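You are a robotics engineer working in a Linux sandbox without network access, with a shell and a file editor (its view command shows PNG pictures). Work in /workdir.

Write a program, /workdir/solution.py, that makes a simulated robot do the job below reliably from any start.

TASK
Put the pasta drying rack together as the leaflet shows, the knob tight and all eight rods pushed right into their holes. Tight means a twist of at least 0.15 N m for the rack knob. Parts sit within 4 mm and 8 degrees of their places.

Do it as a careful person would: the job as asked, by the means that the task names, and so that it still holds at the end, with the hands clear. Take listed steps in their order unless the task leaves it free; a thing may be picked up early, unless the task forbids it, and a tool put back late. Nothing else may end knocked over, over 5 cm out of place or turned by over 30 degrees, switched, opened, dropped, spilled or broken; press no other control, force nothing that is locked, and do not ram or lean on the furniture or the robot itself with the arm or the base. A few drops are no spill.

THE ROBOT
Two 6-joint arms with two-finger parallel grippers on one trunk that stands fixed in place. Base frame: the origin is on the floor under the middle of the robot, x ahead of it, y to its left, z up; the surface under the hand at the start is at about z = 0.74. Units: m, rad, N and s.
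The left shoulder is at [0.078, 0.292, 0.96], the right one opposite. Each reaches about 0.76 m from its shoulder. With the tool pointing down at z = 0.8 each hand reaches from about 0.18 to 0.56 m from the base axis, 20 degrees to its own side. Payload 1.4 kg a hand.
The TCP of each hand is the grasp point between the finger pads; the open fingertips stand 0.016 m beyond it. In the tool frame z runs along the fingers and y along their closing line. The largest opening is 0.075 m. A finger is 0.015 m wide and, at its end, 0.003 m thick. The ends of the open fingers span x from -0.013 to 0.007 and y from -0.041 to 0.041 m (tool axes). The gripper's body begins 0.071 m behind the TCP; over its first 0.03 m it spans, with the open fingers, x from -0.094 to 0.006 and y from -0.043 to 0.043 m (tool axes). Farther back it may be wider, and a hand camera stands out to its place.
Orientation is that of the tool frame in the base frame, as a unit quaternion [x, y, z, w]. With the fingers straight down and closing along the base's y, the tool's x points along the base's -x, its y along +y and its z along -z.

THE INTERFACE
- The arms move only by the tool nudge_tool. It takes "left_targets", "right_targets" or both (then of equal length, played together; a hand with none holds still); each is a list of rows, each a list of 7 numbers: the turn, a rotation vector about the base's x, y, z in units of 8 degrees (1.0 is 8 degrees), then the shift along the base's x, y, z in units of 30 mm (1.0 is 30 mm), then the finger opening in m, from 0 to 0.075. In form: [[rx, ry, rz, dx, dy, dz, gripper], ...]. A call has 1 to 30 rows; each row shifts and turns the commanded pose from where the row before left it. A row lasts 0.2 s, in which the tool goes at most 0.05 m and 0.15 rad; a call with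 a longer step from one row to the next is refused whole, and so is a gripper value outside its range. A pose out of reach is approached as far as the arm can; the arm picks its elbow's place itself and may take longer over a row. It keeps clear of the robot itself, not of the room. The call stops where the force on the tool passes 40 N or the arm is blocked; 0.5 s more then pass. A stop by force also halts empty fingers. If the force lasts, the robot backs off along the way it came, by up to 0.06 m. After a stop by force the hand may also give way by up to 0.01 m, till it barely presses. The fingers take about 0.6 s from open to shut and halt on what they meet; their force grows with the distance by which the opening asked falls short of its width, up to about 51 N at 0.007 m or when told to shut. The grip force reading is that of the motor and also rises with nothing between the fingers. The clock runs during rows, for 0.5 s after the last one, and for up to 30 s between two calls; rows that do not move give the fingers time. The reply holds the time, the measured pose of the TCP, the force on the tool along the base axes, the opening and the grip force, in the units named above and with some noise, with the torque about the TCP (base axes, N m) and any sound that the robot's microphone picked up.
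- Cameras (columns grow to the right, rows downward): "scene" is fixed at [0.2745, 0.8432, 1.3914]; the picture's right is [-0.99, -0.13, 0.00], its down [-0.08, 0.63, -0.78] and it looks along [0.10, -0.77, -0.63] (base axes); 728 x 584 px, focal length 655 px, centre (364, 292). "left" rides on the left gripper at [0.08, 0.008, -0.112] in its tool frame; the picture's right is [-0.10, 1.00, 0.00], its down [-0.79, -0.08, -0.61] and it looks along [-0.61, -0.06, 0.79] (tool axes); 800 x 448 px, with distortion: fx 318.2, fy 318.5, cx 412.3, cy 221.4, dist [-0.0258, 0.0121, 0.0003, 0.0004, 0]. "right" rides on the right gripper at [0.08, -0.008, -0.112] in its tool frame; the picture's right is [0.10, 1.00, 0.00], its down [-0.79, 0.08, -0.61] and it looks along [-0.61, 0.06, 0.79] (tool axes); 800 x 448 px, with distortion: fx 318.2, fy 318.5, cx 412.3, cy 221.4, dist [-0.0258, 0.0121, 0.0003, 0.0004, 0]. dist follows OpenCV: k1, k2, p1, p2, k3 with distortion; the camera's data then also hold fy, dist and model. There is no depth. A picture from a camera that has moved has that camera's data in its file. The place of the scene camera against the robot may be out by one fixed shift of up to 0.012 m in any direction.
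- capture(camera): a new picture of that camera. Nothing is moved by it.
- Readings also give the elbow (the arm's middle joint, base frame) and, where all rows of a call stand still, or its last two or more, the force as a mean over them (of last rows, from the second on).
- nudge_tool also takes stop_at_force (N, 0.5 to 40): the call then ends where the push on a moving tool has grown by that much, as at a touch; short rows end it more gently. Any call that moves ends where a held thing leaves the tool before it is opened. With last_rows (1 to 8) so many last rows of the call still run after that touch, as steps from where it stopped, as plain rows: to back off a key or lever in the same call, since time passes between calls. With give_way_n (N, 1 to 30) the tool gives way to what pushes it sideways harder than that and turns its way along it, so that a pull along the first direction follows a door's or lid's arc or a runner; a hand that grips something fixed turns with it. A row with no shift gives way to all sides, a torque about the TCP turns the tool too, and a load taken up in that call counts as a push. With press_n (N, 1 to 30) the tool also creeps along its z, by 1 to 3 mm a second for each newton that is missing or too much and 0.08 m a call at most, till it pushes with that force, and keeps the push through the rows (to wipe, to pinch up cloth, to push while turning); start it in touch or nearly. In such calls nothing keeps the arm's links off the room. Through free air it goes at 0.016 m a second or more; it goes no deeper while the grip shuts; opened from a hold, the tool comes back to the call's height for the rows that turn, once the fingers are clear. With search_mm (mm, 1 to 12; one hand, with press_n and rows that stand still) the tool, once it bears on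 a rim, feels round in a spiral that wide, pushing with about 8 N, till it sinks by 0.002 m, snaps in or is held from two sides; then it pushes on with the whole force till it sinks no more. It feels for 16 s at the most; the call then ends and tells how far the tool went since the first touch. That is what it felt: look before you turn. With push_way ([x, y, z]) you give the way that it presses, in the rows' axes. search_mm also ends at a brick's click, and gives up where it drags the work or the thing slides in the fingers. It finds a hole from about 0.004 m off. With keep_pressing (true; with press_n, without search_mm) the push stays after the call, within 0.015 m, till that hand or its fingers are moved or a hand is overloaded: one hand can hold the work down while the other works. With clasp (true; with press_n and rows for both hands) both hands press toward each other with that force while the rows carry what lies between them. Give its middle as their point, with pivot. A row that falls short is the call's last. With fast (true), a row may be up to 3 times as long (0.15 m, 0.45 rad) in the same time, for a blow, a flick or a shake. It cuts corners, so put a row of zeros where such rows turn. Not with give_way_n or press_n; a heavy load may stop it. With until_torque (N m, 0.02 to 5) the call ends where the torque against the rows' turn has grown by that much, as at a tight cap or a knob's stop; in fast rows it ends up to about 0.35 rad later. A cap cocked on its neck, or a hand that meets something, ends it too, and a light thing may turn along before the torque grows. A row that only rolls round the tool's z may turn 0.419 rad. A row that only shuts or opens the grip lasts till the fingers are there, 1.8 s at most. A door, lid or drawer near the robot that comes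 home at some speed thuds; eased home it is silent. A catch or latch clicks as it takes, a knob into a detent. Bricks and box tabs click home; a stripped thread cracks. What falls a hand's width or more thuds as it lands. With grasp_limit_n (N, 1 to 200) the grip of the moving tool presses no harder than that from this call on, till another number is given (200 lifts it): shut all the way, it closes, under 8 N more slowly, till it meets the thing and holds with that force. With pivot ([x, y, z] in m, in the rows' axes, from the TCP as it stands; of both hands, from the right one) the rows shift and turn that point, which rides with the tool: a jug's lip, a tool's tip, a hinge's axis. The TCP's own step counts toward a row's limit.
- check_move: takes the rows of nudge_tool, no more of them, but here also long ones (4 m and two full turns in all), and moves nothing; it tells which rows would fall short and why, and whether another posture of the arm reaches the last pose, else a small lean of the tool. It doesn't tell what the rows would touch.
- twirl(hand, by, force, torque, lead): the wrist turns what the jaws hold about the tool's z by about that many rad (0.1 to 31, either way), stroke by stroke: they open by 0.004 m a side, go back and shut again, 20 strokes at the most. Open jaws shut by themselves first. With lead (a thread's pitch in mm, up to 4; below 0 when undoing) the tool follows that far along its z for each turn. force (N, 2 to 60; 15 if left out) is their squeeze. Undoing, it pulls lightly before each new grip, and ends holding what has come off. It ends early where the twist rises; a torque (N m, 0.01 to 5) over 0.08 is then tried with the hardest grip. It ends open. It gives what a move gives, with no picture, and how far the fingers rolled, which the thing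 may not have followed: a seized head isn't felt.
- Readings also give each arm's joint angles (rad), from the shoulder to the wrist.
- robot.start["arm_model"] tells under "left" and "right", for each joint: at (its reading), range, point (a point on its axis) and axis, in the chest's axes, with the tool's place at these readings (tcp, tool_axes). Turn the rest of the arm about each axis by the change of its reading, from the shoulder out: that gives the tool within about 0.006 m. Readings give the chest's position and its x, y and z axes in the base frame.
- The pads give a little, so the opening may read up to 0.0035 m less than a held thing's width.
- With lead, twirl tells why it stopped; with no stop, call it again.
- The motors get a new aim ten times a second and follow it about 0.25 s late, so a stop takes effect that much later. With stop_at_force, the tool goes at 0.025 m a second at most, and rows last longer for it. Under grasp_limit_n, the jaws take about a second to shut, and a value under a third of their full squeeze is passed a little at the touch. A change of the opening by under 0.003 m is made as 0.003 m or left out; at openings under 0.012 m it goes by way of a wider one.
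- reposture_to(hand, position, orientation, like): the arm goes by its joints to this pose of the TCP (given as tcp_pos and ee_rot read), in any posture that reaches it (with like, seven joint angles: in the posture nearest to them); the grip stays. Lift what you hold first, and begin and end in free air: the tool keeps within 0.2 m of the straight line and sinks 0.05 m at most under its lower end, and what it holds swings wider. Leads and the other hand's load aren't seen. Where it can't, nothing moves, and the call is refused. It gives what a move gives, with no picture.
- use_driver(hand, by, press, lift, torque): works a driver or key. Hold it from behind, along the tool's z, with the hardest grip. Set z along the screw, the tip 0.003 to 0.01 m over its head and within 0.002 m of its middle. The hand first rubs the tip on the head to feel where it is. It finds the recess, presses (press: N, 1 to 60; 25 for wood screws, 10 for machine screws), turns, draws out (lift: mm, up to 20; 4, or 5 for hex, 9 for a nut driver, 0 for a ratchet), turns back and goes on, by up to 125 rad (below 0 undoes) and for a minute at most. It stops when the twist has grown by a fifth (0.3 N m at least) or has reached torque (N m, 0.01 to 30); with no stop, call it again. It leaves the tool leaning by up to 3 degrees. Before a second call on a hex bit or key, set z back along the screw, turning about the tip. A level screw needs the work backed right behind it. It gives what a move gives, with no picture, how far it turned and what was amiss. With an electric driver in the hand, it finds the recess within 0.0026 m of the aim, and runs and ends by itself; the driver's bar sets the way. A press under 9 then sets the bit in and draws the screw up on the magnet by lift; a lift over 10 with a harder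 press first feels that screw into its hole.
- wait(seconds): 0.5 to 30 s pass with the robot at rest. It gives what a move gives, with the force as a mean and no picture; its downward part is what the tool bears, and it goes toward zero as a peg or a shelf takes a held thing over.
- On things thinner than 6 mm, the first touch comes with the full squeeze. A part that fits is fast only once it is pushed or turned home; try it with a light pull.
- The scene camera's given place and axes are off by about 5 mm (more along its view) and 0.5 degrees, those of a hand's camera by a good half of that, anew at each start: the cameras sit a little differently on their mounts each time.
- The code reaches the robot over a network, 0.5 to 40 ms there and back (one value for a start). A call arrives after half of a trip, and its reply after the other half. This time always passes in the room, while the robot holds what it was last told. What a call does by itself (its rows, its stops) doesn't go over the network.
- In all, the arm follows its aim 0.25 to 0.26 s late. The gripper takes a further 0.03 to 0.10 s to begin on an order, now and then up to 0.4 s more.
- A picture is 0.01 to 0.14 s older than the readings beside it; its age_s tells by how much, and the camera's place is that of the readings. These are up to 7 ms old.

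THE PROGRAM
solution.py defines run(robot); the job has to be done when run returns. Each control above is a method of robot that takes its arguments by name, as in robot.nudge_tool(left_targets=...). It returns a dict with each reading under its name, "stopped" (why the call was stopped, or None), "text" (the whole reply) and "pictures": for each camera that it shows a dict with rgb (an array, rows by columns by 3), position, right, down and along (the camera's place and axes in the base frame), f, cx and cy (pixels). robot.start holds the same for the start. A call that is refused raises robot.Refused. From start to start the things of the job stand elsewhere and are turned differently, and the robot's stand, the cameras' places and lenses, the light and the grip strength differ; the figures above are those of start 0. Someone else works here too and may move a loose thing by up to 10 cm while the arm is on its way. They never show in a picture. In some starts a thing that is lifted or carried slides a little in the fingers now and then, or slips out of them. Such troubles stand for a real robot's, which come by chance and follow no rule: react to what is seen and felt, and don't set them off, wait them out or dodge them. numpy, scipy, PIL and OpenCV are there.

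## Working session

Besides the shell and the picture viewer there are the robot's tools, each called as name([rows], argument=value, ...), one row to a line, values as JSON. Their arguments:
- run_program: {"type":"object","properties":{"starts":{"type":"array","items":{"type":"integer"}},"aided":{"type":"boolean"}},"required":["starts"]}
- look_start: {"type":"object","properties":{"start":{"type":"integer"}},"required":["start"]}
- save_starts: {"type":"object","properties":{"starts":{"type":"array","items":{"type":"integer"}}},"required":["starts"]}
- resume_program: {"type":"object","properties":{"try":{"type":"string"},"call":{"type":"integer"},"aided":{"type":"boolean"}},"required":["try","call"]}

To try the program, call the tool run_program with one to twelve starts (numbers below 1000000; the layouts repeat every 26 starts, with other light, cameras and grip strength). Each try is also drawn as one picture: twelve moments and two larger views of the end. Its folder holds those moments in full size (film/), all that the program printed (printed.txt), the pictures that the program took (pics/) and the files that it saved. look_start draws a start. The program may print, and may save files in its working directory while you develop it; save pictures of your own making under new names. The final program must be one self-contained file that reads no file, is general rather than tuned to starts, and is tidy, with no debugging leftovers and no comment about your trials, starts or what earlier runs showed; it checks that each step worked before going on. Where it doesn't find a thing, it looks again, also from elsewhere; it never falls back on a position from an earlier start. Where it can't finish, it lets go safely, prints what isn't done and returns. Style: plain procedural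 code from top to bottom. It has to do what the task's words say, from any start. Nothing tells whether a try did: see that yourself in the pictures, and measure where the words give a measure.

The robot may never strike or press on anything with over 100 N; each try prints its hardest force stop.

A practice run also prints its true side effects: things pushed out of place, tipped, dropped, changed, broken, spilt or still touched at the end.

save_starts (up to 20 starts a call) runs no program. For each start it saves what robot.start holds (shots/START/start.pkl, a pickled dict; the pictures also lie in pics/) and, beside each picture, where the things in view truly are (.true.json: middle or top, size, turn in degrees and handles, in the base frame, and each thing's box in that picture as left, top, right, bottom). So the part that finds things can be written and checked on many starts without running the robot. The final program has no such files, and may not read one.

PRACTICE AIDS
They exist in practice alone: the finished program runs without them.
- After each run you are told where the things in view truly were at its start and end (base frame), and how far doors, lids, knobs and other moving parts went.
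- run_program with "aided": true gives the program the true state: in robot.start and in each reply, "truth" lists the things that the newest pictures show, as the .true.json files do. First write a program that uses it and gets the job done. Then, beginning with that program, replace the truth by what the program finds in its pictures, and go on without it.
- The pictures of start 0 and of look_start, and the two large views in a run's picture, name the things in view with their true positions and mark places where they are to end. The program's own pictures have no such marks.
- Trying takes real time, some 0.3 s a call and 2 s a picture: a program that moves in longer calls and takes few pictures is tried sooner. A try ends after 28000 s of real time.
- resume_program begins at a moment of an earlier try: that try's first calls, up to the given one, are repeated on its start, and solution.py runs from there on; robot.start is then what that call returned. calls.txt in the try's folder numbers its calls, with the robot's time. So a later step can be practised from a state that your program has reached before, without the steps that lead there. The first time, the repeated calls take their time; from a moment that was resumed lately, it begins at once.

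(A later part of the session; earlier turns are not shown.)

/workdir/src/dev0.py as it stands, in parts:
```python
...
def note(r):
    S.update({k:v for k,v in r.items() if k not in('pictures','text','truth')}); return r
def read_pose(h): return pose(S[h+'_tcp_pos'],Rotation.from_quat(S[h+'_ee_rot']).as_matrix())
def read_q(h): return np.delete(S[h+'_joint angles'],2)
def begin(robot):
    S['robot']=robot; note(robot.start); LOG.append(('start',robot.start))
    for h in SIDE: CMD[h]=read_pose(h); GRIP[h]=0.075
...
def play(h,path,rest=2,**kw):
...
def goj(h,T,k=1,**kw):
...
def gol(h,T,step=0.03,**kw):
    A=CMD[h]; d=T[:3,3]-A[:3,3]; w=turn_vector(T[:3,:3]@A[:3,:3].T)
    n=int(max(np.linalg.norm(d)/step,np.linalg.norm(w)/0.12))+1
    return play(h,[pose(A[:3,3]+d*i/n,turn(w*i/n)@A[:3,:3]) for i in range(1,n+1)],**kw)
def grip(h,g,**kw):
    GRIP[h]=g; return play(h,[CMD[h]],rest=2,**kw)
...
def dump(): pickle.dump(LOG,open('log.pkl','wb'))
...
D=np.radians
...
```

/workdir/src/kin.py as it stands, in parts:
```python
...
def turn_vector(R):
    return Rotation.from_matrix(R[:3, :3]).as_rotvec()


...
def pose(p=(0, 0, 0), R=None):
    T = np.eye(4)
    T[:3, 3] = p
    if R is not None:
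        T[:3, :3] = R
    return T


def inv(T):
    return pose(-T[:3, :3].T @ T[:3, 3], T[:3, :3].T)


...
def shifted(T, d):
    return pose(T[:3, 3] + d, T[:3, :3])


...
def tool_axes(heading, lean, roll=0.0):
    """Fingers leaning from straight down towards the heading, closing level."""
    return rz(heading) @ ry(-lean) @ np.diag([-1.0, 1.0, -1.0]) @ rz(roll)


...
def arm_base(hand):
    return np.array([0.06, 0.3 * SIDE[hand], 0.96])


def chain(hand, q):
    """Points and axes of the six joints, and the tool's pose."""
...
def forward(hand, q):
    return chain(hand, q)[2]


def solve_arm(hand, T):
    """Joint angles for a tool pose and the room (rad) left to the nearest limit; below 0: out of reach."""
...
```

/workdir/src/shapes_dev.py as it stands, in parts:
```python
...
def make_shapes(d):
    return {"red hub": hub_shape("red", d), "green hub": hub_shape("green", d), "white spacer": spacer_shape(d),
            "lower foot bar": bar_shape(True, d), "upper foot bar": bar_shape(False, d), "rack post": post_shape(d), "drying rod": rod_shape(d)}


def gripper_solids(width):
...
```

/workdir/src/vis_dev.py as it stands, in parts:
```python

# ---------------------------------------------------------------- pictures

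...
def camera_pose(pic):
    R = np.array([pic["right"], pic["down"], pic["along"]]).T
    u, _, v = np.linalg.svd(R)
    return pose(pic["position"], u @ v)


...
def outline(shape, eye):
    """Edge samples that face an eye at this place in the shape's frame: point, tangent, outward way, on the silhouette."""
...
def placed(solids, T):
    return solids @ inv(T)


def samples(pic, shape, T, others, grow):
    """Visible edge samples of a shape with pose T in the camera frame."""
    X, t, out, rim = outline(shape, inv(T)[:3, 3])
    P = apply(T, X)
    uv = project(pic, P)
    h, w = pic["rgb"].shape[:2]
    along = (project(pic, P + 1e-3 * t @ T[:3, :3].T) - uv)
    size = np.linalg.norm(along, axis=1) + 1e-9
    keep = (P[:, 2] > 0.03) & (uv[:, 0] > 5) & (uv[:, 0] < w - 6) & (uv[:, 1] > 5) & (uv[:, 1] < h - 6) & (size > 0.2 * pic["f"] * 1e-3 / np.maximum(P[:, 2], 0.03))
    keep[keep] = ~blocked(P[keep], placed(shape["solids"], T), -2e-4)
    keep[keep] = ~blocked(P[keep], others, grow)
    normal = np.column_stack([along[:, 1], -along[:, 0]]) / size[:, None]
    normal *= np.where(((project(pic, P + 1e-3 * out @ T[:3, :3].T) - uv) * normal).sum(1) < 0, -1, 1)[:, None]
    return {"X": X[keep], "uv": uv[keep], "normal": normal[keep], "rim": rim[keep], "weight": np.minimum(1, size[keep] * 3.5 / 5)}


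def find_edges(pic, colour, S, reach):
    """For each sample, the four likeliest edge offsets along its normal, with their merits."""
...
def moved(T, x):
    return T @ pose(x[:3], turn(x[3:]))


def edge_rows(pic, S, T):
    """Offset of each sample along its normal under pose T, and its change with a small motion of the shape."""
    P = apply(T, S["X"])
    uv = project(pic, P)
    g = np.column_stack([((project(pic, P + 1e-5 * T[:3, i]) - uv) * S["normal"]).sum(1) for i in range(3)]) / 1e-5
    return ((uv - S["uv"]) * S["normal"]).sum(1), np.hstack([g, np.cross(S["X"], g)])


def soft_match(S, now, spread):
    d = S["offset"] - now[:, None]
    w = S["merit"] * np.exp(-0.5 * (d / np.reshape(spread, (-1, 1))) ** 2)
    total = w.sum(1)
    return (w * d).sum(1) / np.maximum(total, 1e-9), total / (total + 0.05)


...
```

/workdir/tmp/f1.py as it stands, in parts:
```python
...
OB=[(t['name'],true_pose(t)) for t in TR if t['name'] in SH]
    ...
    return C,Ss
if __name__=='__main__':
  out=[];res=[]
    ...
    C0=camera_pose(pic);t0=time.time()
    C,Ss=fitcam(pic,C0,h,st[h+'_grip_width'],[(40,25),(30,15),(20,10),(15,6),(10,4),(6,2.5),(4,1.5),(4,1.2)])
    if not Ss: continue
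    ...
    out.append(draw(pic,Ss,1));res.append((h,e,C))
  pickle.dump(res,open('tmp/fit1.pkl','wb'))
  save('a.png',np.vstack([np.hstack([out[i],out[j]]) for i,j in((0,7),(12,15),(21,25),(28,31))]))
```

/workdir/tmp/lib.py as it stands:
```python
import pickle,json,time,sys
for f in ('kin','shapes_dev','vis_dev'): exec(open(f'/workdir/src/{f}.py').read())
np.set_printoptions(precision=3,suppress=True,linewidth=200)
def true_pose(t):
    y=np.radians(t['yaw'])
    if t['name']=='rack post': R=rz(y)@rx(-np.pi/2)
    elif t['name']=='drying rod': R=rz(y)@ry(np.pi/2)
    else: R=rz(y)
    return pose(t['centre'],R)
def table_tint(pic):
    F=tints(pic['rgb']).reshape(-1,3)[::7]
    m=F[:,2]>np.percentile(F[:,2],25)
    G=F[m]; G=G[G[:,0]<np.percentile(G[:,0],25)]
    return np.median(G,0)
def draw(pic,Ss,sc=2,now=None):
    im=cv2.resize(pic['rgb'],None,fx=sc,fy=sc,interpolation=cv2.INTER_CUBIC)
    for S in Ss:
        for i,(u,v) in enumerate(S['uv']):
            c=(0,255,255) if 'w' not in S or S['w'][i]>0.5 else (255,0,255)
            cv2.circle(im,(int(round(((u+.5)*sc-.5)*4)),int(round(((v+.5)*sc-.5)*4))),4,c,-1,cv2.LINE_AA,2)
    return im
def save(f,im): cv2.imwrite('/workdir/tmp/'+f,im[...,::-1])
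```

View /workdir/tmp/a.png

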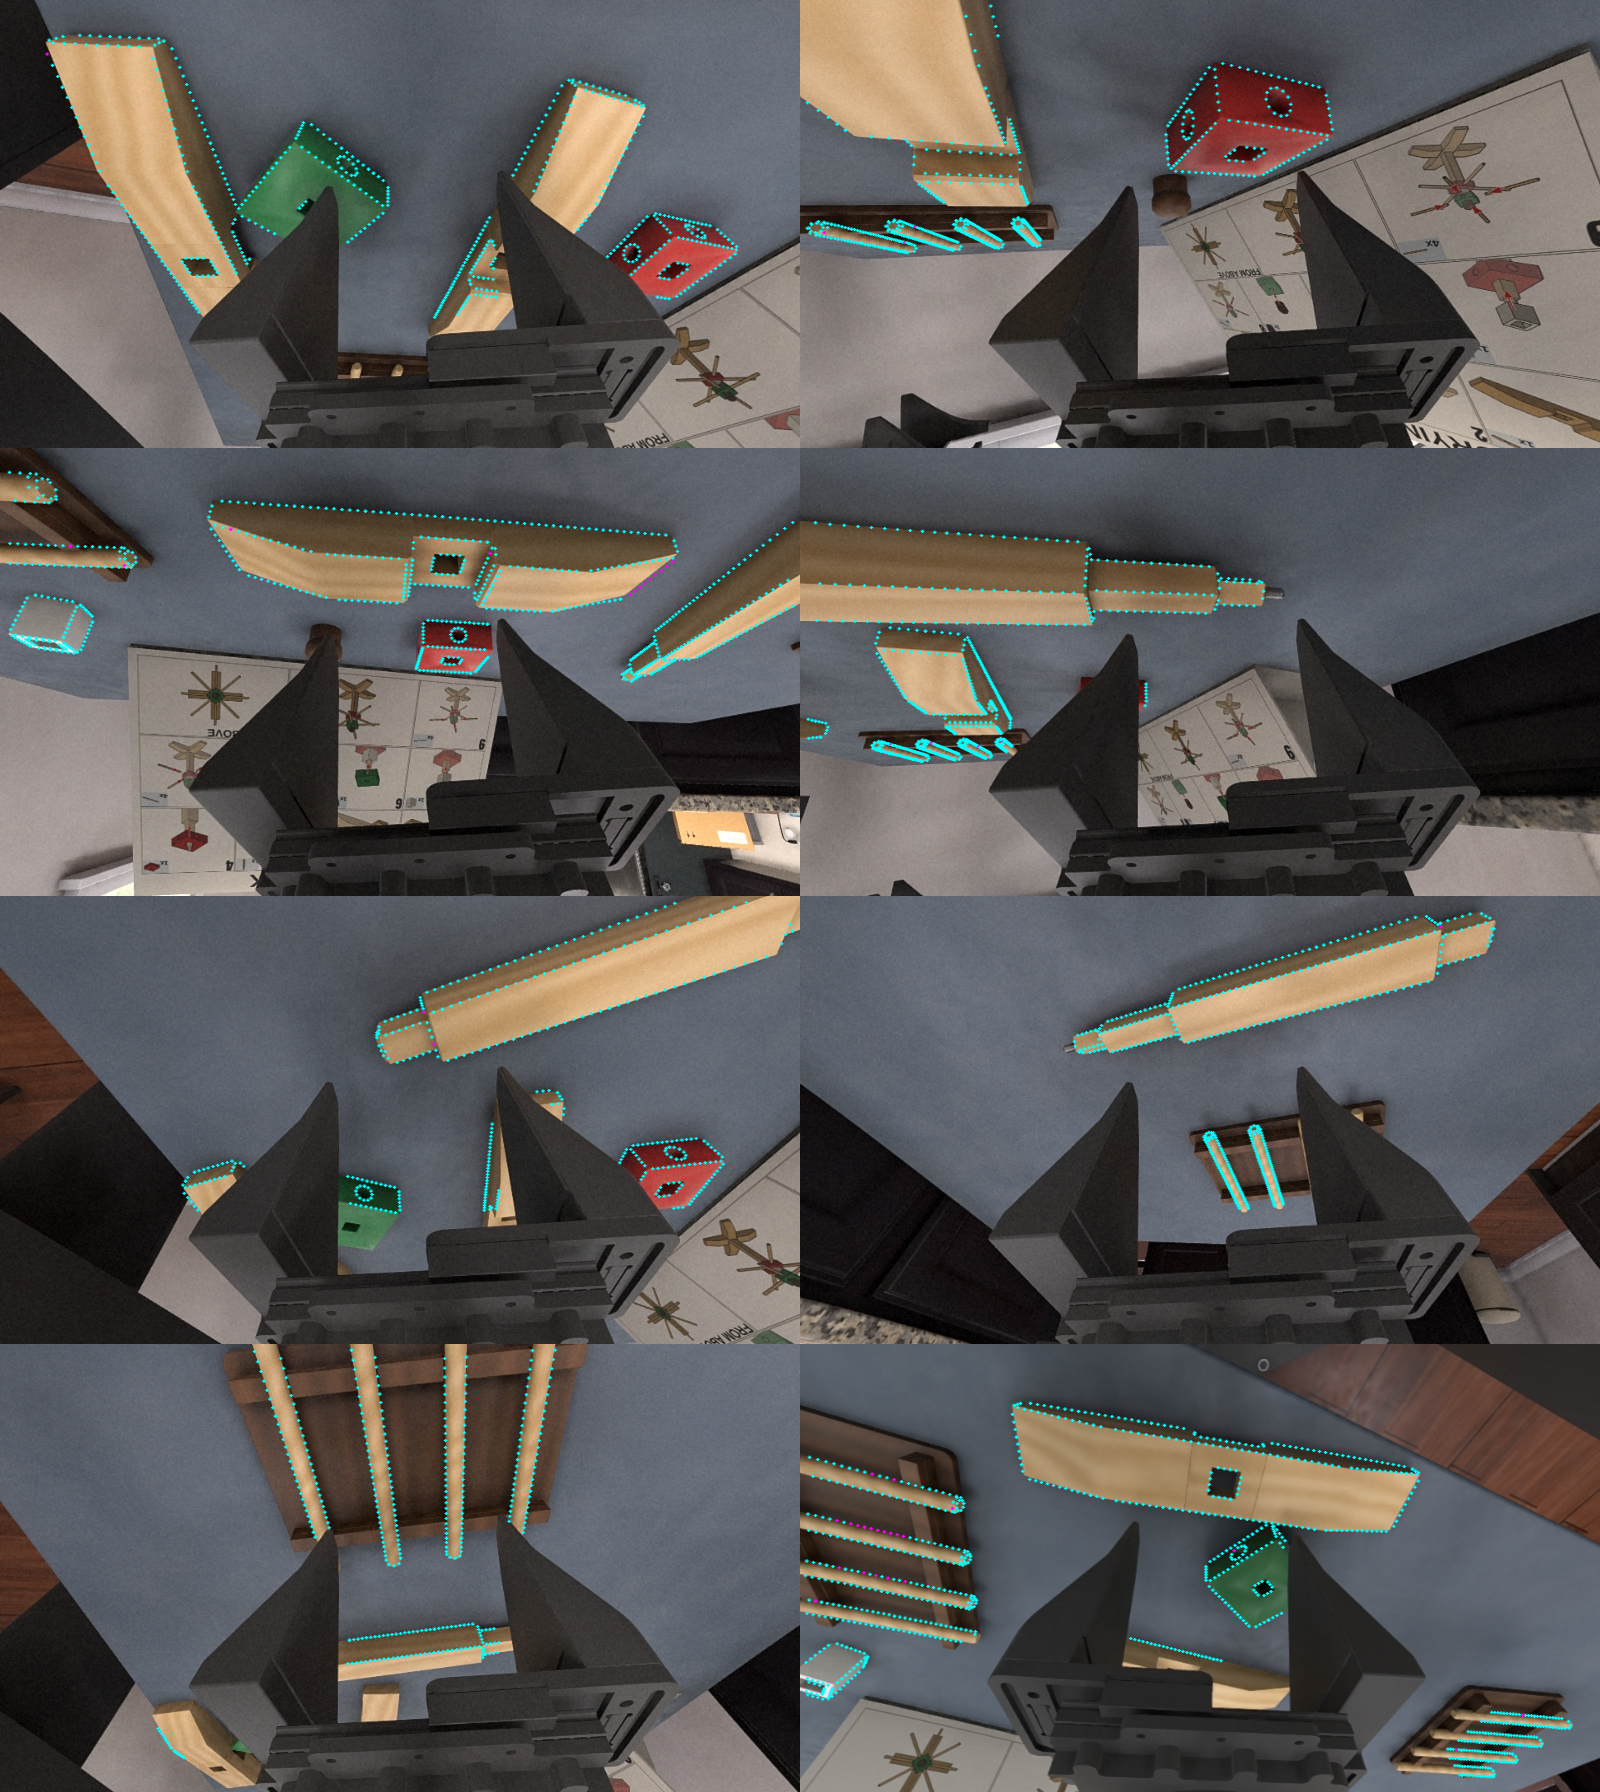

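```bash
cd /workdir; sed -i 's/return {"X": X\[keep\], "uv"/return {"keep": keep, "X": X[keep], "uv"/' src/vis_dev.py; cat > tmp/f2.py <<'EOF'
exec(open('/workdir/tmp/f1.py').read().split("if __name__")[0])
res=pickle.load(open('tmp/fit1.pkl','rb')); del res[32]
gam=float(sys.argv[1])
keys=[k for k in DIM if k not in('p5','stud','kstem','khead','p0')]
D0=dict(DIM)
nC,nO,nD=len(res),len(OB),len(keys)
Cs=[r[2] for r in res];Ts=[T.copy() for n,T in OB];bias=np.zeros(2)
for h,e,C in res:
    pic=e[3]['pictures'][h]
    if gam!=1: pic['smooth']=cv2.GaussianBlur((128*(pic['rgb']/128.)**gam/gam).astype(np.float32),(0,0),0.6)
for it,sp in enumerate([2,1.5,1.2,1,0.8,0.7,0.7]):
    SH=make_shapes(DIM);SD=[make_shapes({**DIM,k:DIM[k]+1e-7}) for k in keys]
    N=6*nC+6*nO+nD+2;H=np.zeros((N,N));b=np.zeros(N);ds=[];allS=[]
    for c,(h,e,_) in enumerate(res):
        pic=e[3]['pictures'][h];C=Cs[c];tool=inv(camera_pose(pic))@pic['tool']
        R=[inv(C)@T for T in Ts];sol=[placed(SH[n]['solids'],T) for (n,_),T in zip(OB,R)]+[placed(gripper_solids(e[4][h+'_grip_width']),tool)]
        allS.append([])
        for i,(n,_) in enumerate(OB):
            if np.linalg.norm(R[i][:3,3])>0.36: continue
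            S=samples(pic,SH[n],R[i],np.vstack(sol[:i]+sol[i+1:]),0.0015)
            if len(S['uv'])<3: continue
            S['offset'],S['merit']=find_edges(pic,SH[n]['colour'],S,4)
            now,Jo=edge_rows(pic,S,R[i]);d,w=soft_match(S,now+bias[int(h=='right')]*S['rim'],sp);S['w']=w;allS[-1].append(S)
            Ti=inv(R[i]);A=np.zeros((6,6));A[:3,:3]=A[3:,3:]=Ti[:3,:3];A[:3,3:]=np.cross(Ti[:3,3],Ti[:3,:3].T).T
            J=np.zeros((len(d),N));J[:,6*c:6*c+6]=-Jo@A;J[:,6*nC+6*i:6*nC+6*i+6]=Jo
            for k in range(nD):
                X=outline(SD[k][n],Ti[:3,3])[0]
                if len(X)==len(S['keep']): J[:,6*nC+6*nO+k]=((X[S['keep']]-S['X'])/1e-7*Jo[:,:3]).sum(1)
            J[:,N-2+int(h=='right')]=S['rim']
            W=w*S['weight']*S['merit'].max(1)/0.5**2;H+=J.T@(J*W[:,None]);b+=J.T@(W*d);ds.append(d[w>.5])
    for i,(n,T0) in enumerate(OB):
        s=6*nC+6*i;Rw=Ts[i][:3,:3];B=np.zeros((6,6));B[:3,:3]=B[3:,3:]=Rw
        r=np.concatenate([T0[:3,3]-Ts[i][:3,3],turn_vector(T0[:3,:3]@Rw.T)])
        W=np.diag(1/np.array([.0003,.0003,.00005 if n!='drying rod' else .0003,1e-3,1e-3,.005])**2);H[s:s+6,s:s+6]+=B.T@W@B;b[s:s+6]+=B.T@W@r
    for k,key in enumerate(keys):
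        s=6*nC+6*nO+k;W=1/(0.003 if key not in('barl','rodl','barh','hubh','sph') else 0.00002)**2;H[s,s]+=W;b[s]+=W*(D0[key]-DIM[key])
    H+=np.eye(N)*1e-3
    x=np.linalg.solve(H,b)
    for c in range(nC): Cs[c]=moved(Cs[c],x[6*c:6*c+6])
    for i in range(nO): Ts[i]=moved(Ts[i],x[6*nC+6*i:6*nC+6*i+6])
    for k,key in enumerate(keys): DIM[key]+=x[6*nC+6*nO+k]
    bias+=x[-2:]
print('rms',np.concatenate(ds).std(),'bias',bias)
print({k:round(float(DIM[k]*1000),2) for k in keys})
print(np.array([(T[:3,3]-T0[:3,3])*1000 for T,(n,T0) in zip(Ts,OB)]).round(1).tolist())
if gam==1: pickle.dump([(h,e,C) for (h,e,_),C in zip(res,Cs)],open('tmp/fit2.pkl','wb'))
EOF
python3 tmp/f2.py 1;python3 tmp/f2.py 2.2
```

```text
rms 0.27537688461620885 bias [-0.181 -0.109]
{'hub': 29.33, 'hubh': 11.82, 'redhole': 8.41, 'greenhole': 6.01, 'mouth': 6.18, 'sp': 14.0, 'sph': 17.0, 'sphole': 9.0, 'barw': 19.97, 'barl': 120.01, 'barh': 13.94, 'flat': 69.82, 'endz': -2.07, 'notch': 20.34, 'nch': 1.98, 'barhole': 8.23, 'nz': -0.11, 'p1': -107.26, 'p2': 41.7, 'p3': 98.41, 'p4': 122.79, 'tenon': 8.12, 'main': 13.1, 'neck': 8.14, 'top': 5.65, 'tch': 2.02, 'rodr': 5.07, 'rodl': 70.0, 'rch': 1.71}
[[-0.2, -0.6, 0.0], [0.4, -0.3, 0.1], [-0.3, 0.5, 0.0], [0.4, -0.2, -0.1], [0.0, 0.0, 0.0], [0.1, 0.4, -0.1], [-0.3, 0.4, 0.1], [-0.4, 0.0, 0.1], [0.3, -0.2, 0.1], [0.3, 0.4, 0.1], [0.1, 0.1, 0.1], [0.0, -0.2, 0.1], [-0.2, -0.5, 0.1], [-0.2, 0.1, 0.1]]
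rms 0.27432577860265533 bias [-0.212 -0.161]
{'hub': 29.32, 'hubh': 11.91, 'redhole': 8.62, 'greenhole': 6.18, 'mouth': 6.22, 'sp': 14.0, 'sph': 17.0, 'sphole': 9.0, 'barw': 19.91, 'barl': 120.0, 'barh': 13.95, 'flat': 69.95, 'endz': -2.07, 'notch': 20.35, 'nch': 1.98, 'barhole': 8.34, 'nz': -0.1, 'p1': -107.28, 'p2': 41.59, 'p3': 98.36, 'p4': 122.65, 'tenon': 8.08, 'main': 13.07, 'neck': 8.1, 'top': 5.61, 'tch': 1.96, 'rodr': 4.98, 'rodl': 70.0, 'rch': 1.66}
[[-0.3, -0.6, 0.0], [0.4, -0.4, 0.0], [-0.3, 0.5, 0.0], [0.3, -0.2, -0.1], [0.0, 0.0, 0.0], [0.1, 0.4, -0.1], [-0.3, 0.4, 0.2], [-0.4, 0.1, 0.1], [0.4, -0.1, 0.0], [0.3, 0.4, 0.1], [0.1, 0.1, 0.1], [0.0, -0.2, 0.1], [-0.2, -0.5, 0.2], [-0.2, 0.1, 0.2]]
```

```bash
cd /workdir
cat > tmp/f3.py <<'EOF'
exec(open('/workdir/tmp/lib.py').read())
from scipy.optimize import least_squares
res=[r for r in pickle.load(open('tmp/fit2.pkl','rb')) if r[0]=='left']
h='left'
def grav(h,q):
    P,A,T=chain(h,q)
    m=[(1.24,(P[1]+P[2])/2,1),(0.85,(P[2]+P[3])/2,2),(0.46,P[3]*.3+P[4]*.7,3),(0.35,P[4]+0.03*T[:3,2],4),(0.55,P[4]+0.09*T[:3,2],5)]
    return np.array([sum(np.cross(c-P[j],[0,0,-9.81*mm])@A[j] for mm,c,l in m if l>=j) for j in range(6)])
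Q=[];X=[]
L=pickle.load(open('runs/004_start0/log.pkl','rb'))
for _,e,C in res:
    pic=e[3]['pictures'][h];st=e[4];T=pose(st[h+'_tcp_pos'],Rotation.from_quat(st[h+'_ee_rot']).as_matrix())
    q=np.delete(st[h+'_joint angles'],2);Q.append(q);X.append(inv(forward(h,q))@camera_pose(pic))
Q=np.array(Q);G=np.array([grav(h,q) for q in Q]);dQ=np.sign(np.diff(Q,axis=0,prepend=Q[:1]))
def model(x,use):
    out=[]
    for q,g,s,M,(_,e,C) in zip(Q,G,dQ,X,res):
        dq=x[:6]+use[0]*x[6:12]*g+use[1]*x[12:18]*np.tanh(g/0.05)+use[2]*x[18:24]*s+use[3]*x[30:36]*(q-Q.mean(0))
        P=moved(np.eye(4),x[36:42]*use[4])@forward(h,q+dq)@moved(M,x[24:30])
        out.append(np.concatenate([(P[:3,3]-C[:3,3])*1000,np.degrees(turn_vector(P[:3,:3]@C[:3,:3].T))*3]))
    return np.array(out)
pr=np.array([.05]*6+[.02]*6+[.01]*12+[.003]*3+[.006]*3+[.02]*6+[.003]*3+[.01]*3)
for use in([0,0,0,0,0],[1,0,0,0,0],[1,1,0,0,0],[1,1,1,0,0],[1,1,1,1,0],[1,1,1,0,1]):
    r=least_squares(lambda x:np.concatenate([model(x,use).ravel()/.5,x/pr]),np.zeros(42),x_scale=pr)
    x=r.x;E=model(x,use)
    print(use,'rms mm/deg',E.std(0)/[1,1,1,3,3,3]);print('  off',np.degrees(x[:6]),'flex',np.degrees(x[6:12]),'\n  play',np.degrees(x[12:18]),'dir',np.degrees(x[18:24]),'\n  cam',x[24:27]*1000,np.degrees(x[27:30]),'gain',x[30:36],x[36:42])
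print(G.min(0),G.max(0))
# command following
for e in L:
    if e[0]=='move' and e[1]=='left':
        qc=solve_arm(h,e[2])[0];q=np.delete(e[3]['left_joint angles'],2)
        if 'qp' in dir() and np.random.rand()<.4: print(np.sign(qc-qp).astype(int),(q-qc)*1000,grav(h,q)[1:4],e[3]['left_wrist_force'])
        qp=qc
EOF
python3 tmp/f3.py
```

```text
[0, 0, 0, 0, 0] rms mm/deg [4.339 4.781 1.746 0.326 0.191 0.142]
  off [ 0.056 -2.755  5.417 -6.79  -1.017  1.327] flex [-0. -0. -0.  0. -0. -0.] 
  play [-0.  0.  0. -0. -0. -0.] dir [-0. -0. -0. -0.  0. -0.] 
  cam [-2.231  3.033 -1.397] [-0.405  0.122  0.816] gain [0. 0. 0. 0. 0. 0.] [0. 0. 0. 0. 0. 0.]
[1, 0, 0, 0, 0] rms mm/deg [2.84  4.704 1.697 0.336 0.523 0.186]
  off [ 0.06  -4.337  1.101 -6.315 -1.033  1.164] flex [-0.     0.075  1.156 -0.444  2.533  0.   ] 
  play [ 0. -0.  0.  0.  0. -0.] dir [-0.  0.  0.  0.  0.  0.] 
  cam [-2.374  0.394  2.147] [-0.503  0.242  0.695] gain [0. 0. 0. 0. 0. 0.] [0. 0. 0. 0. 0. 0.]
[1, 1, 0, 0, 0] rms mm/deg [2.823 4.672 1.653 0.342 0.538 0.174]
  off [ 0.057 -4.175  1.019 -6.398 -1.04   1.166] flex [ 0.     0.076  1.171 -1.206  2.747  0.   ] 
  play [-0.    -0.167  0.041  0.464 -0.103 -0.   ] dir [ 0.  0. -0. -0. -0.  0.] 
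  cam [-2.412  0.484  1.97 ] [-0.446  0.241  0.688] gain [0. 0. 0. 0. 0. 0.] [0. 0. 0. 0. 0. 0.]
[1, 1, 1, 0, 0] rms mm/deg [2.692 4.724 1.507 0.333 0.552 0.166]
  off [ 0.055 -3.999  1.084 -6.528 -1.029  1.171] flex [-0.     0.06   1.159 -1.063  2.503  0.   ] 
  play [ 0.    -0.16   0.043  0.43  -0.05  -0.   ] dir [ 0.008 -0.03  -0.201 -0.11   0.056  0.021] 
  cam [-2.491  0.783  1.587] [-0.409  0.228  0.677] gain [0. 0. 0. 0. 0. 0.] [0. 0. 0. 0. 0. 0.]
[1, 1, 1, 1, 0] rms mm/deg [2.08  1.838 1.41  0.317 0.365 0.587]
  off [ 0.206 -2.521  6.478 -6.581 -0.929  1.21 ] flex [ 0.    -0.128 -0.107 -2.247  1.227  0.   ] 
  play [ 0.    -0.101  0.259  0.699  0.388  0.   ] dir [-0.165 -0.108 -0.063 -0.019 -0.052  0.165] 
  cam [-1.089  0.856  1.044] [-0.385  0.274  0.546] gain [ 0.034 -0.009 -0.053 -0.046  0.022 -0.002] [0. 0. 0. 0. 0. 0.]
[1, 1, 1, 0, 1] rms mm/deg [0.605 0.423 0.249 0.064 0.115 0.061]
  off [-0.004  0.148 -0.457 -4.303 -1.178  0.716] flex [-0.     0.05   0.134  0.118  0.678 -0.   ] 
  play [-0.     0.006 -0.018  0.162  0.119 -0.   ] dir [-0.124  0.017 -0.006 -0.008 -0.006 -0.012] 
  cam [-1.521  0.203  2.669] [-0.233  0.33   0.298] gain [-0.  0. -0.  0. -0. -0.] [-0.     0.001 -0.001 -0.002 -0.019  0.002]
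[ 0.     5.52   3.472 -0.246 -0.268 -0.   ] [ 0.    11.402  4.957  0.928  0.316  0.   ]
[ 1  1 -1  1  1  1] [ 1.426 -7.574 -1.236 -4.517 -6.62  -4.875] [12.092  5.537  1.142] [2.5, -0.1, 0.8]
[0 0 0 0 0 0] [-0.574 -7.574 -0.236 -6.517 -2.62  -1.875] [12.092  5.537  1.143] [0.5, 0.0, 0.3]
[ 1 -1  1 -1  0 -1] [-4.867 -4.596 -7.623  6.626 -1.796  1.863] [8.315 3.781 0.008] [0.1, -1.0, 1.3]
[-1  1 -1  1 -1 -1] [ 2.829  6.756  4.665 -2.007  6.839  1.348] [6.335 3.671 0.528] [-0.3, -0.3, -1.2]
[-1 -1  1 -1 -1 -1] [ 3.276 15.186 -1.888  3.648  6.787  5.681] [10.41   4.633  0.75 ] [3.2, -0.6, -1.1]
[-1 -1  1 -1 -1 -1] [ 1.122 15.854 -4.165  4.205  1.698  3.659] [10.114  4.627  0.928] [2.0, -1.3, -1.5]
[-1 -1  1 -1 -1 -1] [ 4.778 12.468 -1.511  1.958  7.094  0.458] [8.567 4.332 0.645] [-0.4, 0.3, 0.0]
[-1  1 -1  1 -1 -1] [-2.248 -5.34  -5.955  5.702  0.204 -1.918] [10.594  4.356  0.008] [-1.1, 0.3, -0.1]
[-1  1 -1 -1  1  1] [ 0.983 -9.259 -4.29   6.777 -7.866 -5.734] [11.235  4.845  0.512] [-3.5, -0.3, 0.4]
[-1 -1  1 -1 -1 -1] [ 4.005 19.253 -7.832  7.918  7.061  4.541] [10.861  4.585  0.36 ] [0.6, 0.5, -0.9]
[-1 -1  1 -1 -1 -1] [  2.837  20.342 -12.899   8.829   3.254   4.307] [9.991 4.588 0.795] [3.6, -0.9, -2.2]
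[ 1 -1  1  1  1  1] [-2.862 15.808 -6.577 -5.824 -6.796 -4.862] [ 8.214  3.68  -0.005] [1.9, 0.4, -1.7]
[-1 -1  1 -1 -1 -1] [  1.168  16.85  -12.068   7.882   9.174   6.269] [6.309 3.59  0.341] [1.2, -0.7, -1.7]
[ 1  1 -1  1 -1 -1] [-5.09  -2.3   -1.563  4.27   2.204  0.706] [ 7.082  3.472 -0.001] [-1.4, 1.8, -0.4]
[-1 -1  1 -1  1  1] [  0.915  12.367 -10.096  11.377 -12.183  -9.474] [5.52  3.551 0.683] [1.6, 0.0, -0.7]
[ 1 -1  1 -1  1  1] [-3.198 16.955 -8.359  3.598 -3.191 -3.311] [7.95  4.176 0.336] [2.0, 1.3, 0.3]
```

```bash
cd /workdir; cat > tmp/f4.py <<'EOF'
exec(open('/workdir/tmp/f3.py').read().split('def model')[0])
names=['off','flex','play','dir','gain','cam','base','bflex']
sz=dict(off=6,flex=6,play=6,dir=6,gain=6,cam=6,base=6,bflex=2)
prs=dict(off=[.05]*6,flex=[.02]*6,play=[.01]*6,dir=[.01]*6,gain=[.02]*6,cam=[.003]*3+[.006]*3,base=[.005]*3+[.02]*3,bflex=[.002]*2)
def model(x,use):
    p={};i=0
    for n in names:
        p[n]=x[i:i+sz[n]] if n in use else np.zeros(sz[n]); i+=sz[n]*(n in use)
    out=[]
    for q,g,s,M,(_,e,C) in zip(Q,G,dQ,X,res):
        dq=p['off']+p['flex']*g+p['play']*np.tanh(g/0.05)+p['dir']*s+p['gain']*(q-Q.mean(0))
        B=pose(arm_base(h)-[0,0,.067]);mom=chain(h,q)[1][1]*g[1]
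        P=moved(B,p['base']+np.array([0,0,0,mom[0]*p['bflex'][0],mom[1]*p['bflex'][1],0]))@inv(B)@forward(h,q+dq)@moved(M,p['cam'])
        out.append(np.concatenate([(P[:3,3]-C[:3,3])*1000,np.degrees(turn_vector(P[:3,:3]@C[:3,:3].T))*3]))
    return np.array(out),p
for use in('off cam base','off cam base flex','off cam base dir','off cam base flex dir','off cam base flex dir play bflex','off cam base flex dir play gain bflex'):
    use=use.split();pr=np.concatenate([prs[n] for n in names if n in use])
    r=least_squares(lambda x:np.concatenate([model(x,use)[0].ravel()/.3,x/pr]),0*pr,x_scale=pr)
    E,p=model(r.x,use)
    print(use,'rms mm/deg',E.std(0)/[1,1,1,3,3,3]);print('   ',*[f'{n} {(p[n]*1000).round(1)}' for n in use])
print(E.round(1)[:16])
EOF
python3 tmp/f4.py
```

```text
['off', 'cam', 'base'] rms mm/deg [0.981 0.804 0.353 0.166 0.129 0.106]
    off [ -1.6  18.8   1.4 -82.2 -21.7  12.9] cam [-1.6  0.7  2.4 -1.4  5.9  5.4] base [-18.7   3.2   2.   -0.9 -19.4   0.3]
['off', 'cam', 'base', 'flex'] rms mm/deg [0.754 0.576 0.242 0.091 0.126 0.12 ]
    off [ -1.5   5.1 -10.7 -78.8 -20.8  12.7] cam [-1.7 -0.6  3.8 -3.8  5.9  5.1] base [-17.9   3.    1.5  -1.7 -19.7   0.2] flex [-0.   0.7  3.8  7.1 17.   0. ]
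['off', 'cam', 'base', 'dir'] rms mm/deg [0.792 0.583 0.381 0.142 0.131 0.071]
    off [ -2.3  18.   -1.5 -79.3 -21.9  12.5] cam [-1.4  1.4  1.3 -2.3  5.9  5.6] base [-18.8   2.8   0.4  -0.6 -18.3   0.4] dir [-2.6  0.  -0.7 -1.2 -1.7 -1.1]
['off', 'cam', 'base', 'flex', 'dir'] rms mm/deg [0.646 0.41  0.259 0.073 0.115 0.06 ]
    off [ -2.1   2.5  -7.3 -74.2 -20.9  12.4] cam [-1.5  0.2  2.7 -4.5  6.   5.3] base [-18.1   2.8  -0.7  -1.7 -19.4   0.3] flex [ 0.   0.9  2.   6.8 22.1 -0. ] dir [-2.2  0.2 -0.2 -0.4 -0.6 -0.3]
['off', 'cam', 'base', 'flex', 'dir', 'play', 'bflex'] rms mm/deg [0.413 0.338 0.28  0.055 0.076 0.065]
    off [  9.7   1.9   3.1 -75.1 -20.2  12.9] cam [-1.5  0.7  2.3 -3.5  5.4  5.7] base [-17.2   2.4  -1.1  -1.9 -16.   12.1] flex [ 0.   5.1 -2.   3.1 13.8  0. ] dir [-2.1  0.3  0.2  0.1 -0.2 -0.1] play [ 0.   0.1  0.1  3.3  1.  -0. ] bflex [-3.7 -3.8]
['off', 'cam', 'base', 'flex', 'dir', 'play', 'gain', 'bflex'] rms mm/deg [0.407 0.335 0.264 0.054 0.074 0.064]
    off [ 10.4 -14.6   8.9 -72.5 -20.   12.7] cam [-1.5  0.8  2.1 -3.4  5.4  5.6] base [-17.1   2.4  -2.   -2.1 -15.8  12.8] flex [-0.   7.4 -4.   3.5  7.8 -0. ] dir [-2.2  0.5  0.3  0.1 -0.1  0. ] play [ 0.  -0.6  0.4  3.4  1.2 -0. ] gain [  0.1 -10.4  -0.2  -0.4  -2.5  -0.2] bflex [-4.1 -4.3]
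[[-0.5 -0.4 -0.1 -0.1 -0.3 -0.4]
 [-0.   0.1 -0.4  0.2  0.1 -0. ]
 [-0.2  0.1 -0.5 -0.1 -0.5 -0. ]
 [ 0.4 -0.3 -0.   0.1 -0.  -0. ]
 [ 0.4 -0.1 -0.1 -0.1  0.   0.1]
 [-0.1 -0.3  0.1  0.1  0.1 -0.1]
 [-0.2  0.4  0.2  0.1  0.2  0.1]
 [-0.4 -0.1 -0.1 -0.3 -0.1  0.2]
 [-0.5 -0.2 -0.2 -0.3  0.2  0.1]
 [-0.3 -0.  -0.1 -0.3 -0.2  0.1]
 [ 0.5  0.7  0.2 -0.1 -0.1  0.6]
 [ 0.1  0.1  0.2  0.1 -0.1  0.1]
 [-0.   0.2 -0.3  0.   0.1  0. ]
 [ 0.1  0.1  0.1 -0.2 -0.4  0.1]
 [ 0.4 -0.2 -0.2 -0.3  0.3 -0.2]
 [ 0.4  0.3 -0.  -0.3  0.2 -0.2]]
```

```bash
cd /workdir
cat > src/e2.py <<'EOF'
def run(robot):
    begin(robot)
    h='left'; grip(h,0.0)
    A=pose([0.40,0.12,0.90],tool_axes(-0.4,D(30)))
    goj(h,A)
    def rep(tag):
        qc=solve_arm(h,CMD[h])[0]; T=read_pose(h)
        print(tag,'cmd',((CMD[h][:3,3]-A[:3,3])*1000).round(1),'got',((T[:3,3]-A[:3,3])*1000).round(1),'dq',((read_q(h)-qc)*1000).round(0),S[h+'_wrist_force'],S.get(h+'_mean force'),S['t'])
    for ax in (2,1):
        for d in [2]*7+[-2]*10:
            play(h,[shifted(CMD[h],np.eye(3)[ax]*d*1e-3)],rest=0); rep('step')
        goj(h,A)
    note(robot.wait(seconds=3)); rep('wait')
    amp=np.array([8,20,10,14,14,12])*1e-3
    rng=np.random.default_rng(0)
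    for k in range(8):
        q=solve_arm(h,A)[0]
        goj(h,forward(h,q+rng.choice([-1,1],6)*0.06))
        fs=[1.2,-1,.8,-.65,.5,-.35,.2,0] if k<4 else [1.3,1.3,-1,-1,.7,.7,-.5,-.5,.3,.3,0]
        goj(h,A,rest=0); rep('plain')
        play(h,[forward(h,q+amp*f) for f in fs],rest=0); rep('dither')
    A=pose([0.36,0.2,0.77],tool_axes(-0.3,0)); A[:3,3]=[0.30,0.30,0.77]
    goj(h,shifted(A,[0,0,.1])); gol(h,A); rep('above')
    for k in range(10):
        play(h,[shifted(CMD[h],[0,0,-0.005])],rest=2); rep('press')
        if abs(S[h+'_wrist_force'][2])>22: break
    for d in ([.005,0,0],)*4+([0,.005,0],)*4:
        play(h,[shifted(CMD[h],d)],rest=2); rep('side'); print('     ',read_q(h),S[h+'_moment'])
    gol(h,shifted(A,[0,0,.03])); rep('up')
    r=gol(h,shifted(A,[0,0,-.04]),step=0.005,stop_at_force=6); rep('touch'); print(r['text'][-400:])
    play(h,[CMD[h]]); rep('hold')
    gol(h,shifted(CMD[h],[0,0,.03])); rep('up')
    dump()
EOF
cat src/kin.py src/dev0.py src/e2.py > solution.py
```

```text
(no output)
```

run_program(starts=[0])

```text
start 0: the program ran to its end; ended at 100 s after 84 calls; force stops 0; side effects: none; picture: runs/005_start0/film.png
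truly, at the start (base frame, m): lower foot bar middle [0.451, 0.032, 0.754], turned -89.0 degrees; upper foot bar middle [0.254, -0.001, 0.754], turned 103.0 degrees; rack post middle [0.493, 0.236, 0.753], turned -76.0 degrees; red hub middle [0.571, 0.059, 0.752], turned -180.0 degrees; white spacer middle [0.557, -0.266, 0.757], turned 160.0 degrees; green hub middle [0.369, 0.117, 0.752], turned 152.0 degrees; drying rod middle [0.384, 0.4, 0.759], turned -77.0 degrees; drying rod middle [0.425, 0.41, 0.759], turned -77.0 degrees; drying rod middle [0.466, 0.42, 0.759], turned -77.0 degrees; drying rod middle [0.507, 0.429, 0.759], turned -77.0 degrees; drying rod middle [0.336, -0.217, 0.759], turned -86.0 degrees; drying rod middle [0.378, -0.214, 0.759], turned -86.0 degrees; drying rod middle [0.421, -0.211, 0.759], turned -86.0 degrees; drying rod middle [0.463, -0.209, 0.759], turned -86.0 degrees; rack knob middle [0.573, -0.055, 0.756], turned -94.0 degrees; rod rest middle [0.4, -0.213, 0.75], turned -86.0 degrees
truly, at the end (base frame, m): lower foot bar middle [0.451, 0.032, 0.754], turned -89.0 degrees; upper foot bar middle [0.254, -0.001, 0.754], turned 103.0 degrees; rack post middle [0.493, 0.236, 0.753], turned -76.0 degrees; red hub middle [0.571, 0.059, 0.752], turned -180.0 degrees; white spacer middle [0.557, -0.266, 0.757], turned 160.0 degrees; green hub middle [0.369, 0.117, 0.752], turned 152.0 degrees; drying rod middle [0.384, 0.4, 0.759], turned -77.0 degrees; drying rod middle [0.425, 0.41, 0.759], turned -77.0 degrees; drying rod middle [0.466, 0.42, 0.759], turned -77.0 degrees; drying rod middle [0.507, 0.429, 0.759], turned -77.0 degrees; drying rod middle [0.336, -0.217, 0.759], turned -86.0 degrees; drying rod middle [0.378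, -0.214, 0.759], turned -86.0 degrees; drying rod middle [0.421, -0.211, 0.759], turned -86.0 degrees; drying rod middle [0.463, -0.209, 0.759], turned -86.0 degrees; rack knob middle [0.573, -0.055, 0.756], turned -94.0 degrees; rod rest middle [0.445, 0.415, 0.75], turned -77.0 degrees
.436  1.576 -0.255] [-0.04, -0.1, -0.01]
side cmd [ 10.   0. -35.] got [  2.9   1.3 -13.4] dq [ -0. -61. -23. 125.   5.  -1.] [-3.1, 0.0, 23.4] [-2.64, -0.47, 22.44] 86.2
      [ 0.044  0.476  2.246  0.461  1.576 -0.257] [-0.02, -0.09, 0.03]
side cmd [ 15.   0. -35.] got [  3.5   1.4 -13. ] dq [  0. -58. -17. 135.   5.  -1.] [-2.4, 0.5, 21.9] [-3.01, -0.41, 22.74] 87.3
      [ 0.044  0.49   2.229  0.482  1.576 -0.257] [0.0, -0.09, 0.0]
side cmd [ 20.   0. -35.] got [  4.    1.4 -12.8] dq [  1. -56. -15. 146.   5.  -0.] [-3.3, 0.5, 21.3] [-3.39, -0.23, 21.86] 88.5
      [ 0.044  0.504  2.208  0.504  1.576 -0.257] [-0.02, -0.11, -0.02]
side cmd [ 20.   5. -35.] got [  3.9   2.  -13. ] dq [ 11. -55. -16. 146.  -4.  12.] [-3.3, -3.1, 21.6] [-2.26, -2.32, 22.99] 89.6
      [ 0.037  0.504  2.208  0.504  1.567 -0.262] [0.04, -0.1, 0.01]
side cmd [ 20.  10. -35.] got [  3.5   2.8 -12.9] dq [ 13. -55. -17. 148. -21.  19.] [-3.1, -2.4, 22.4] [-2.32, -3.06, 22.73] 90.8
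      [ 0.023  0.504  2.208  0.506  1.55  -0.271] [0.01, -0.11, -0.01]
side cmd [ 20.  15. -35.] got [  3.4   3.2 -12.9] dq [ 14. -55. -19. 150. -44.  26.] [-3.4, -4.5, 21.5] [-2.98, -4.31, 22.7] 91.9
      [ 0.007  0.504  2.206  0.508  1.527 -0.281] [0.01, -0.09, 0.01]
side cmd [ 20.  20. -35.] got [  3.4   3.5 -13.1] dq [ 16. -55. -16. 150. -65.  32.] [-2.6, -5.1, 22.9] [-1.58, -4.66, 22.88] 93.0
      [-0.007  0.504  2.208  0.508  1.506 -0.291] [-0.03, -0.1, 0.02]
up cmd [ 0.  0. 30.] got [ 1.4 -0.2 26.7] dq [ -8.  15.  -4.  -9. -14.  -8.] [1.8, 1.3, -1.2] [2.08, 0.24, -0.72] 94.6
STOP stopped in row 12 (left hand): the force on the tool changed by as much as was asked; the commanded pose now lies on the row's line, as far along as the tool got
touch cmd [  1.7   0.2 -14.1] got [  1.7   0.2 -14.1] dq [-1.  1. -1.  2. -0. -0.] [1.3, 0.7, -0.6] [2.08, 0.24, -0.72] 97.5
0.0, 1.785, 1.251, 1.578, -0.353]
right_elbow: [0.106, -0.3171, 1.2221]
left joints allow a turn about the tool's z of: [1.92, -2.443]
chest position: [-0.0001, -0.0, 0.9601]
chest axes: [[1.0, 0.0, 0.0], [0.0, 1.0, 0.0], [0.0, 0.0, 1.0]]
stopped in row 12 (left hand): the force on the tool changed by as much as was asked; the commanded pose now lies on the row's line, as far along as the tool got
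hold cmd [  1.7   0.2 -14.1] got [  1.7   0.3 -14.1] dq [-1.  1. -1. -0. -0. -0.] [2.7, -0.5, 0.8] [1.54, 0.43, 0.51] 98.6
up cmd [ 1.7  0.2 15.9] got [-4.   0.6 12.4] dq [ 1.  7. 13. -5.  4.  4.] [-0.6, -0.4, -1.2] [-0.43, 0.36, -1.94] 100.0
```

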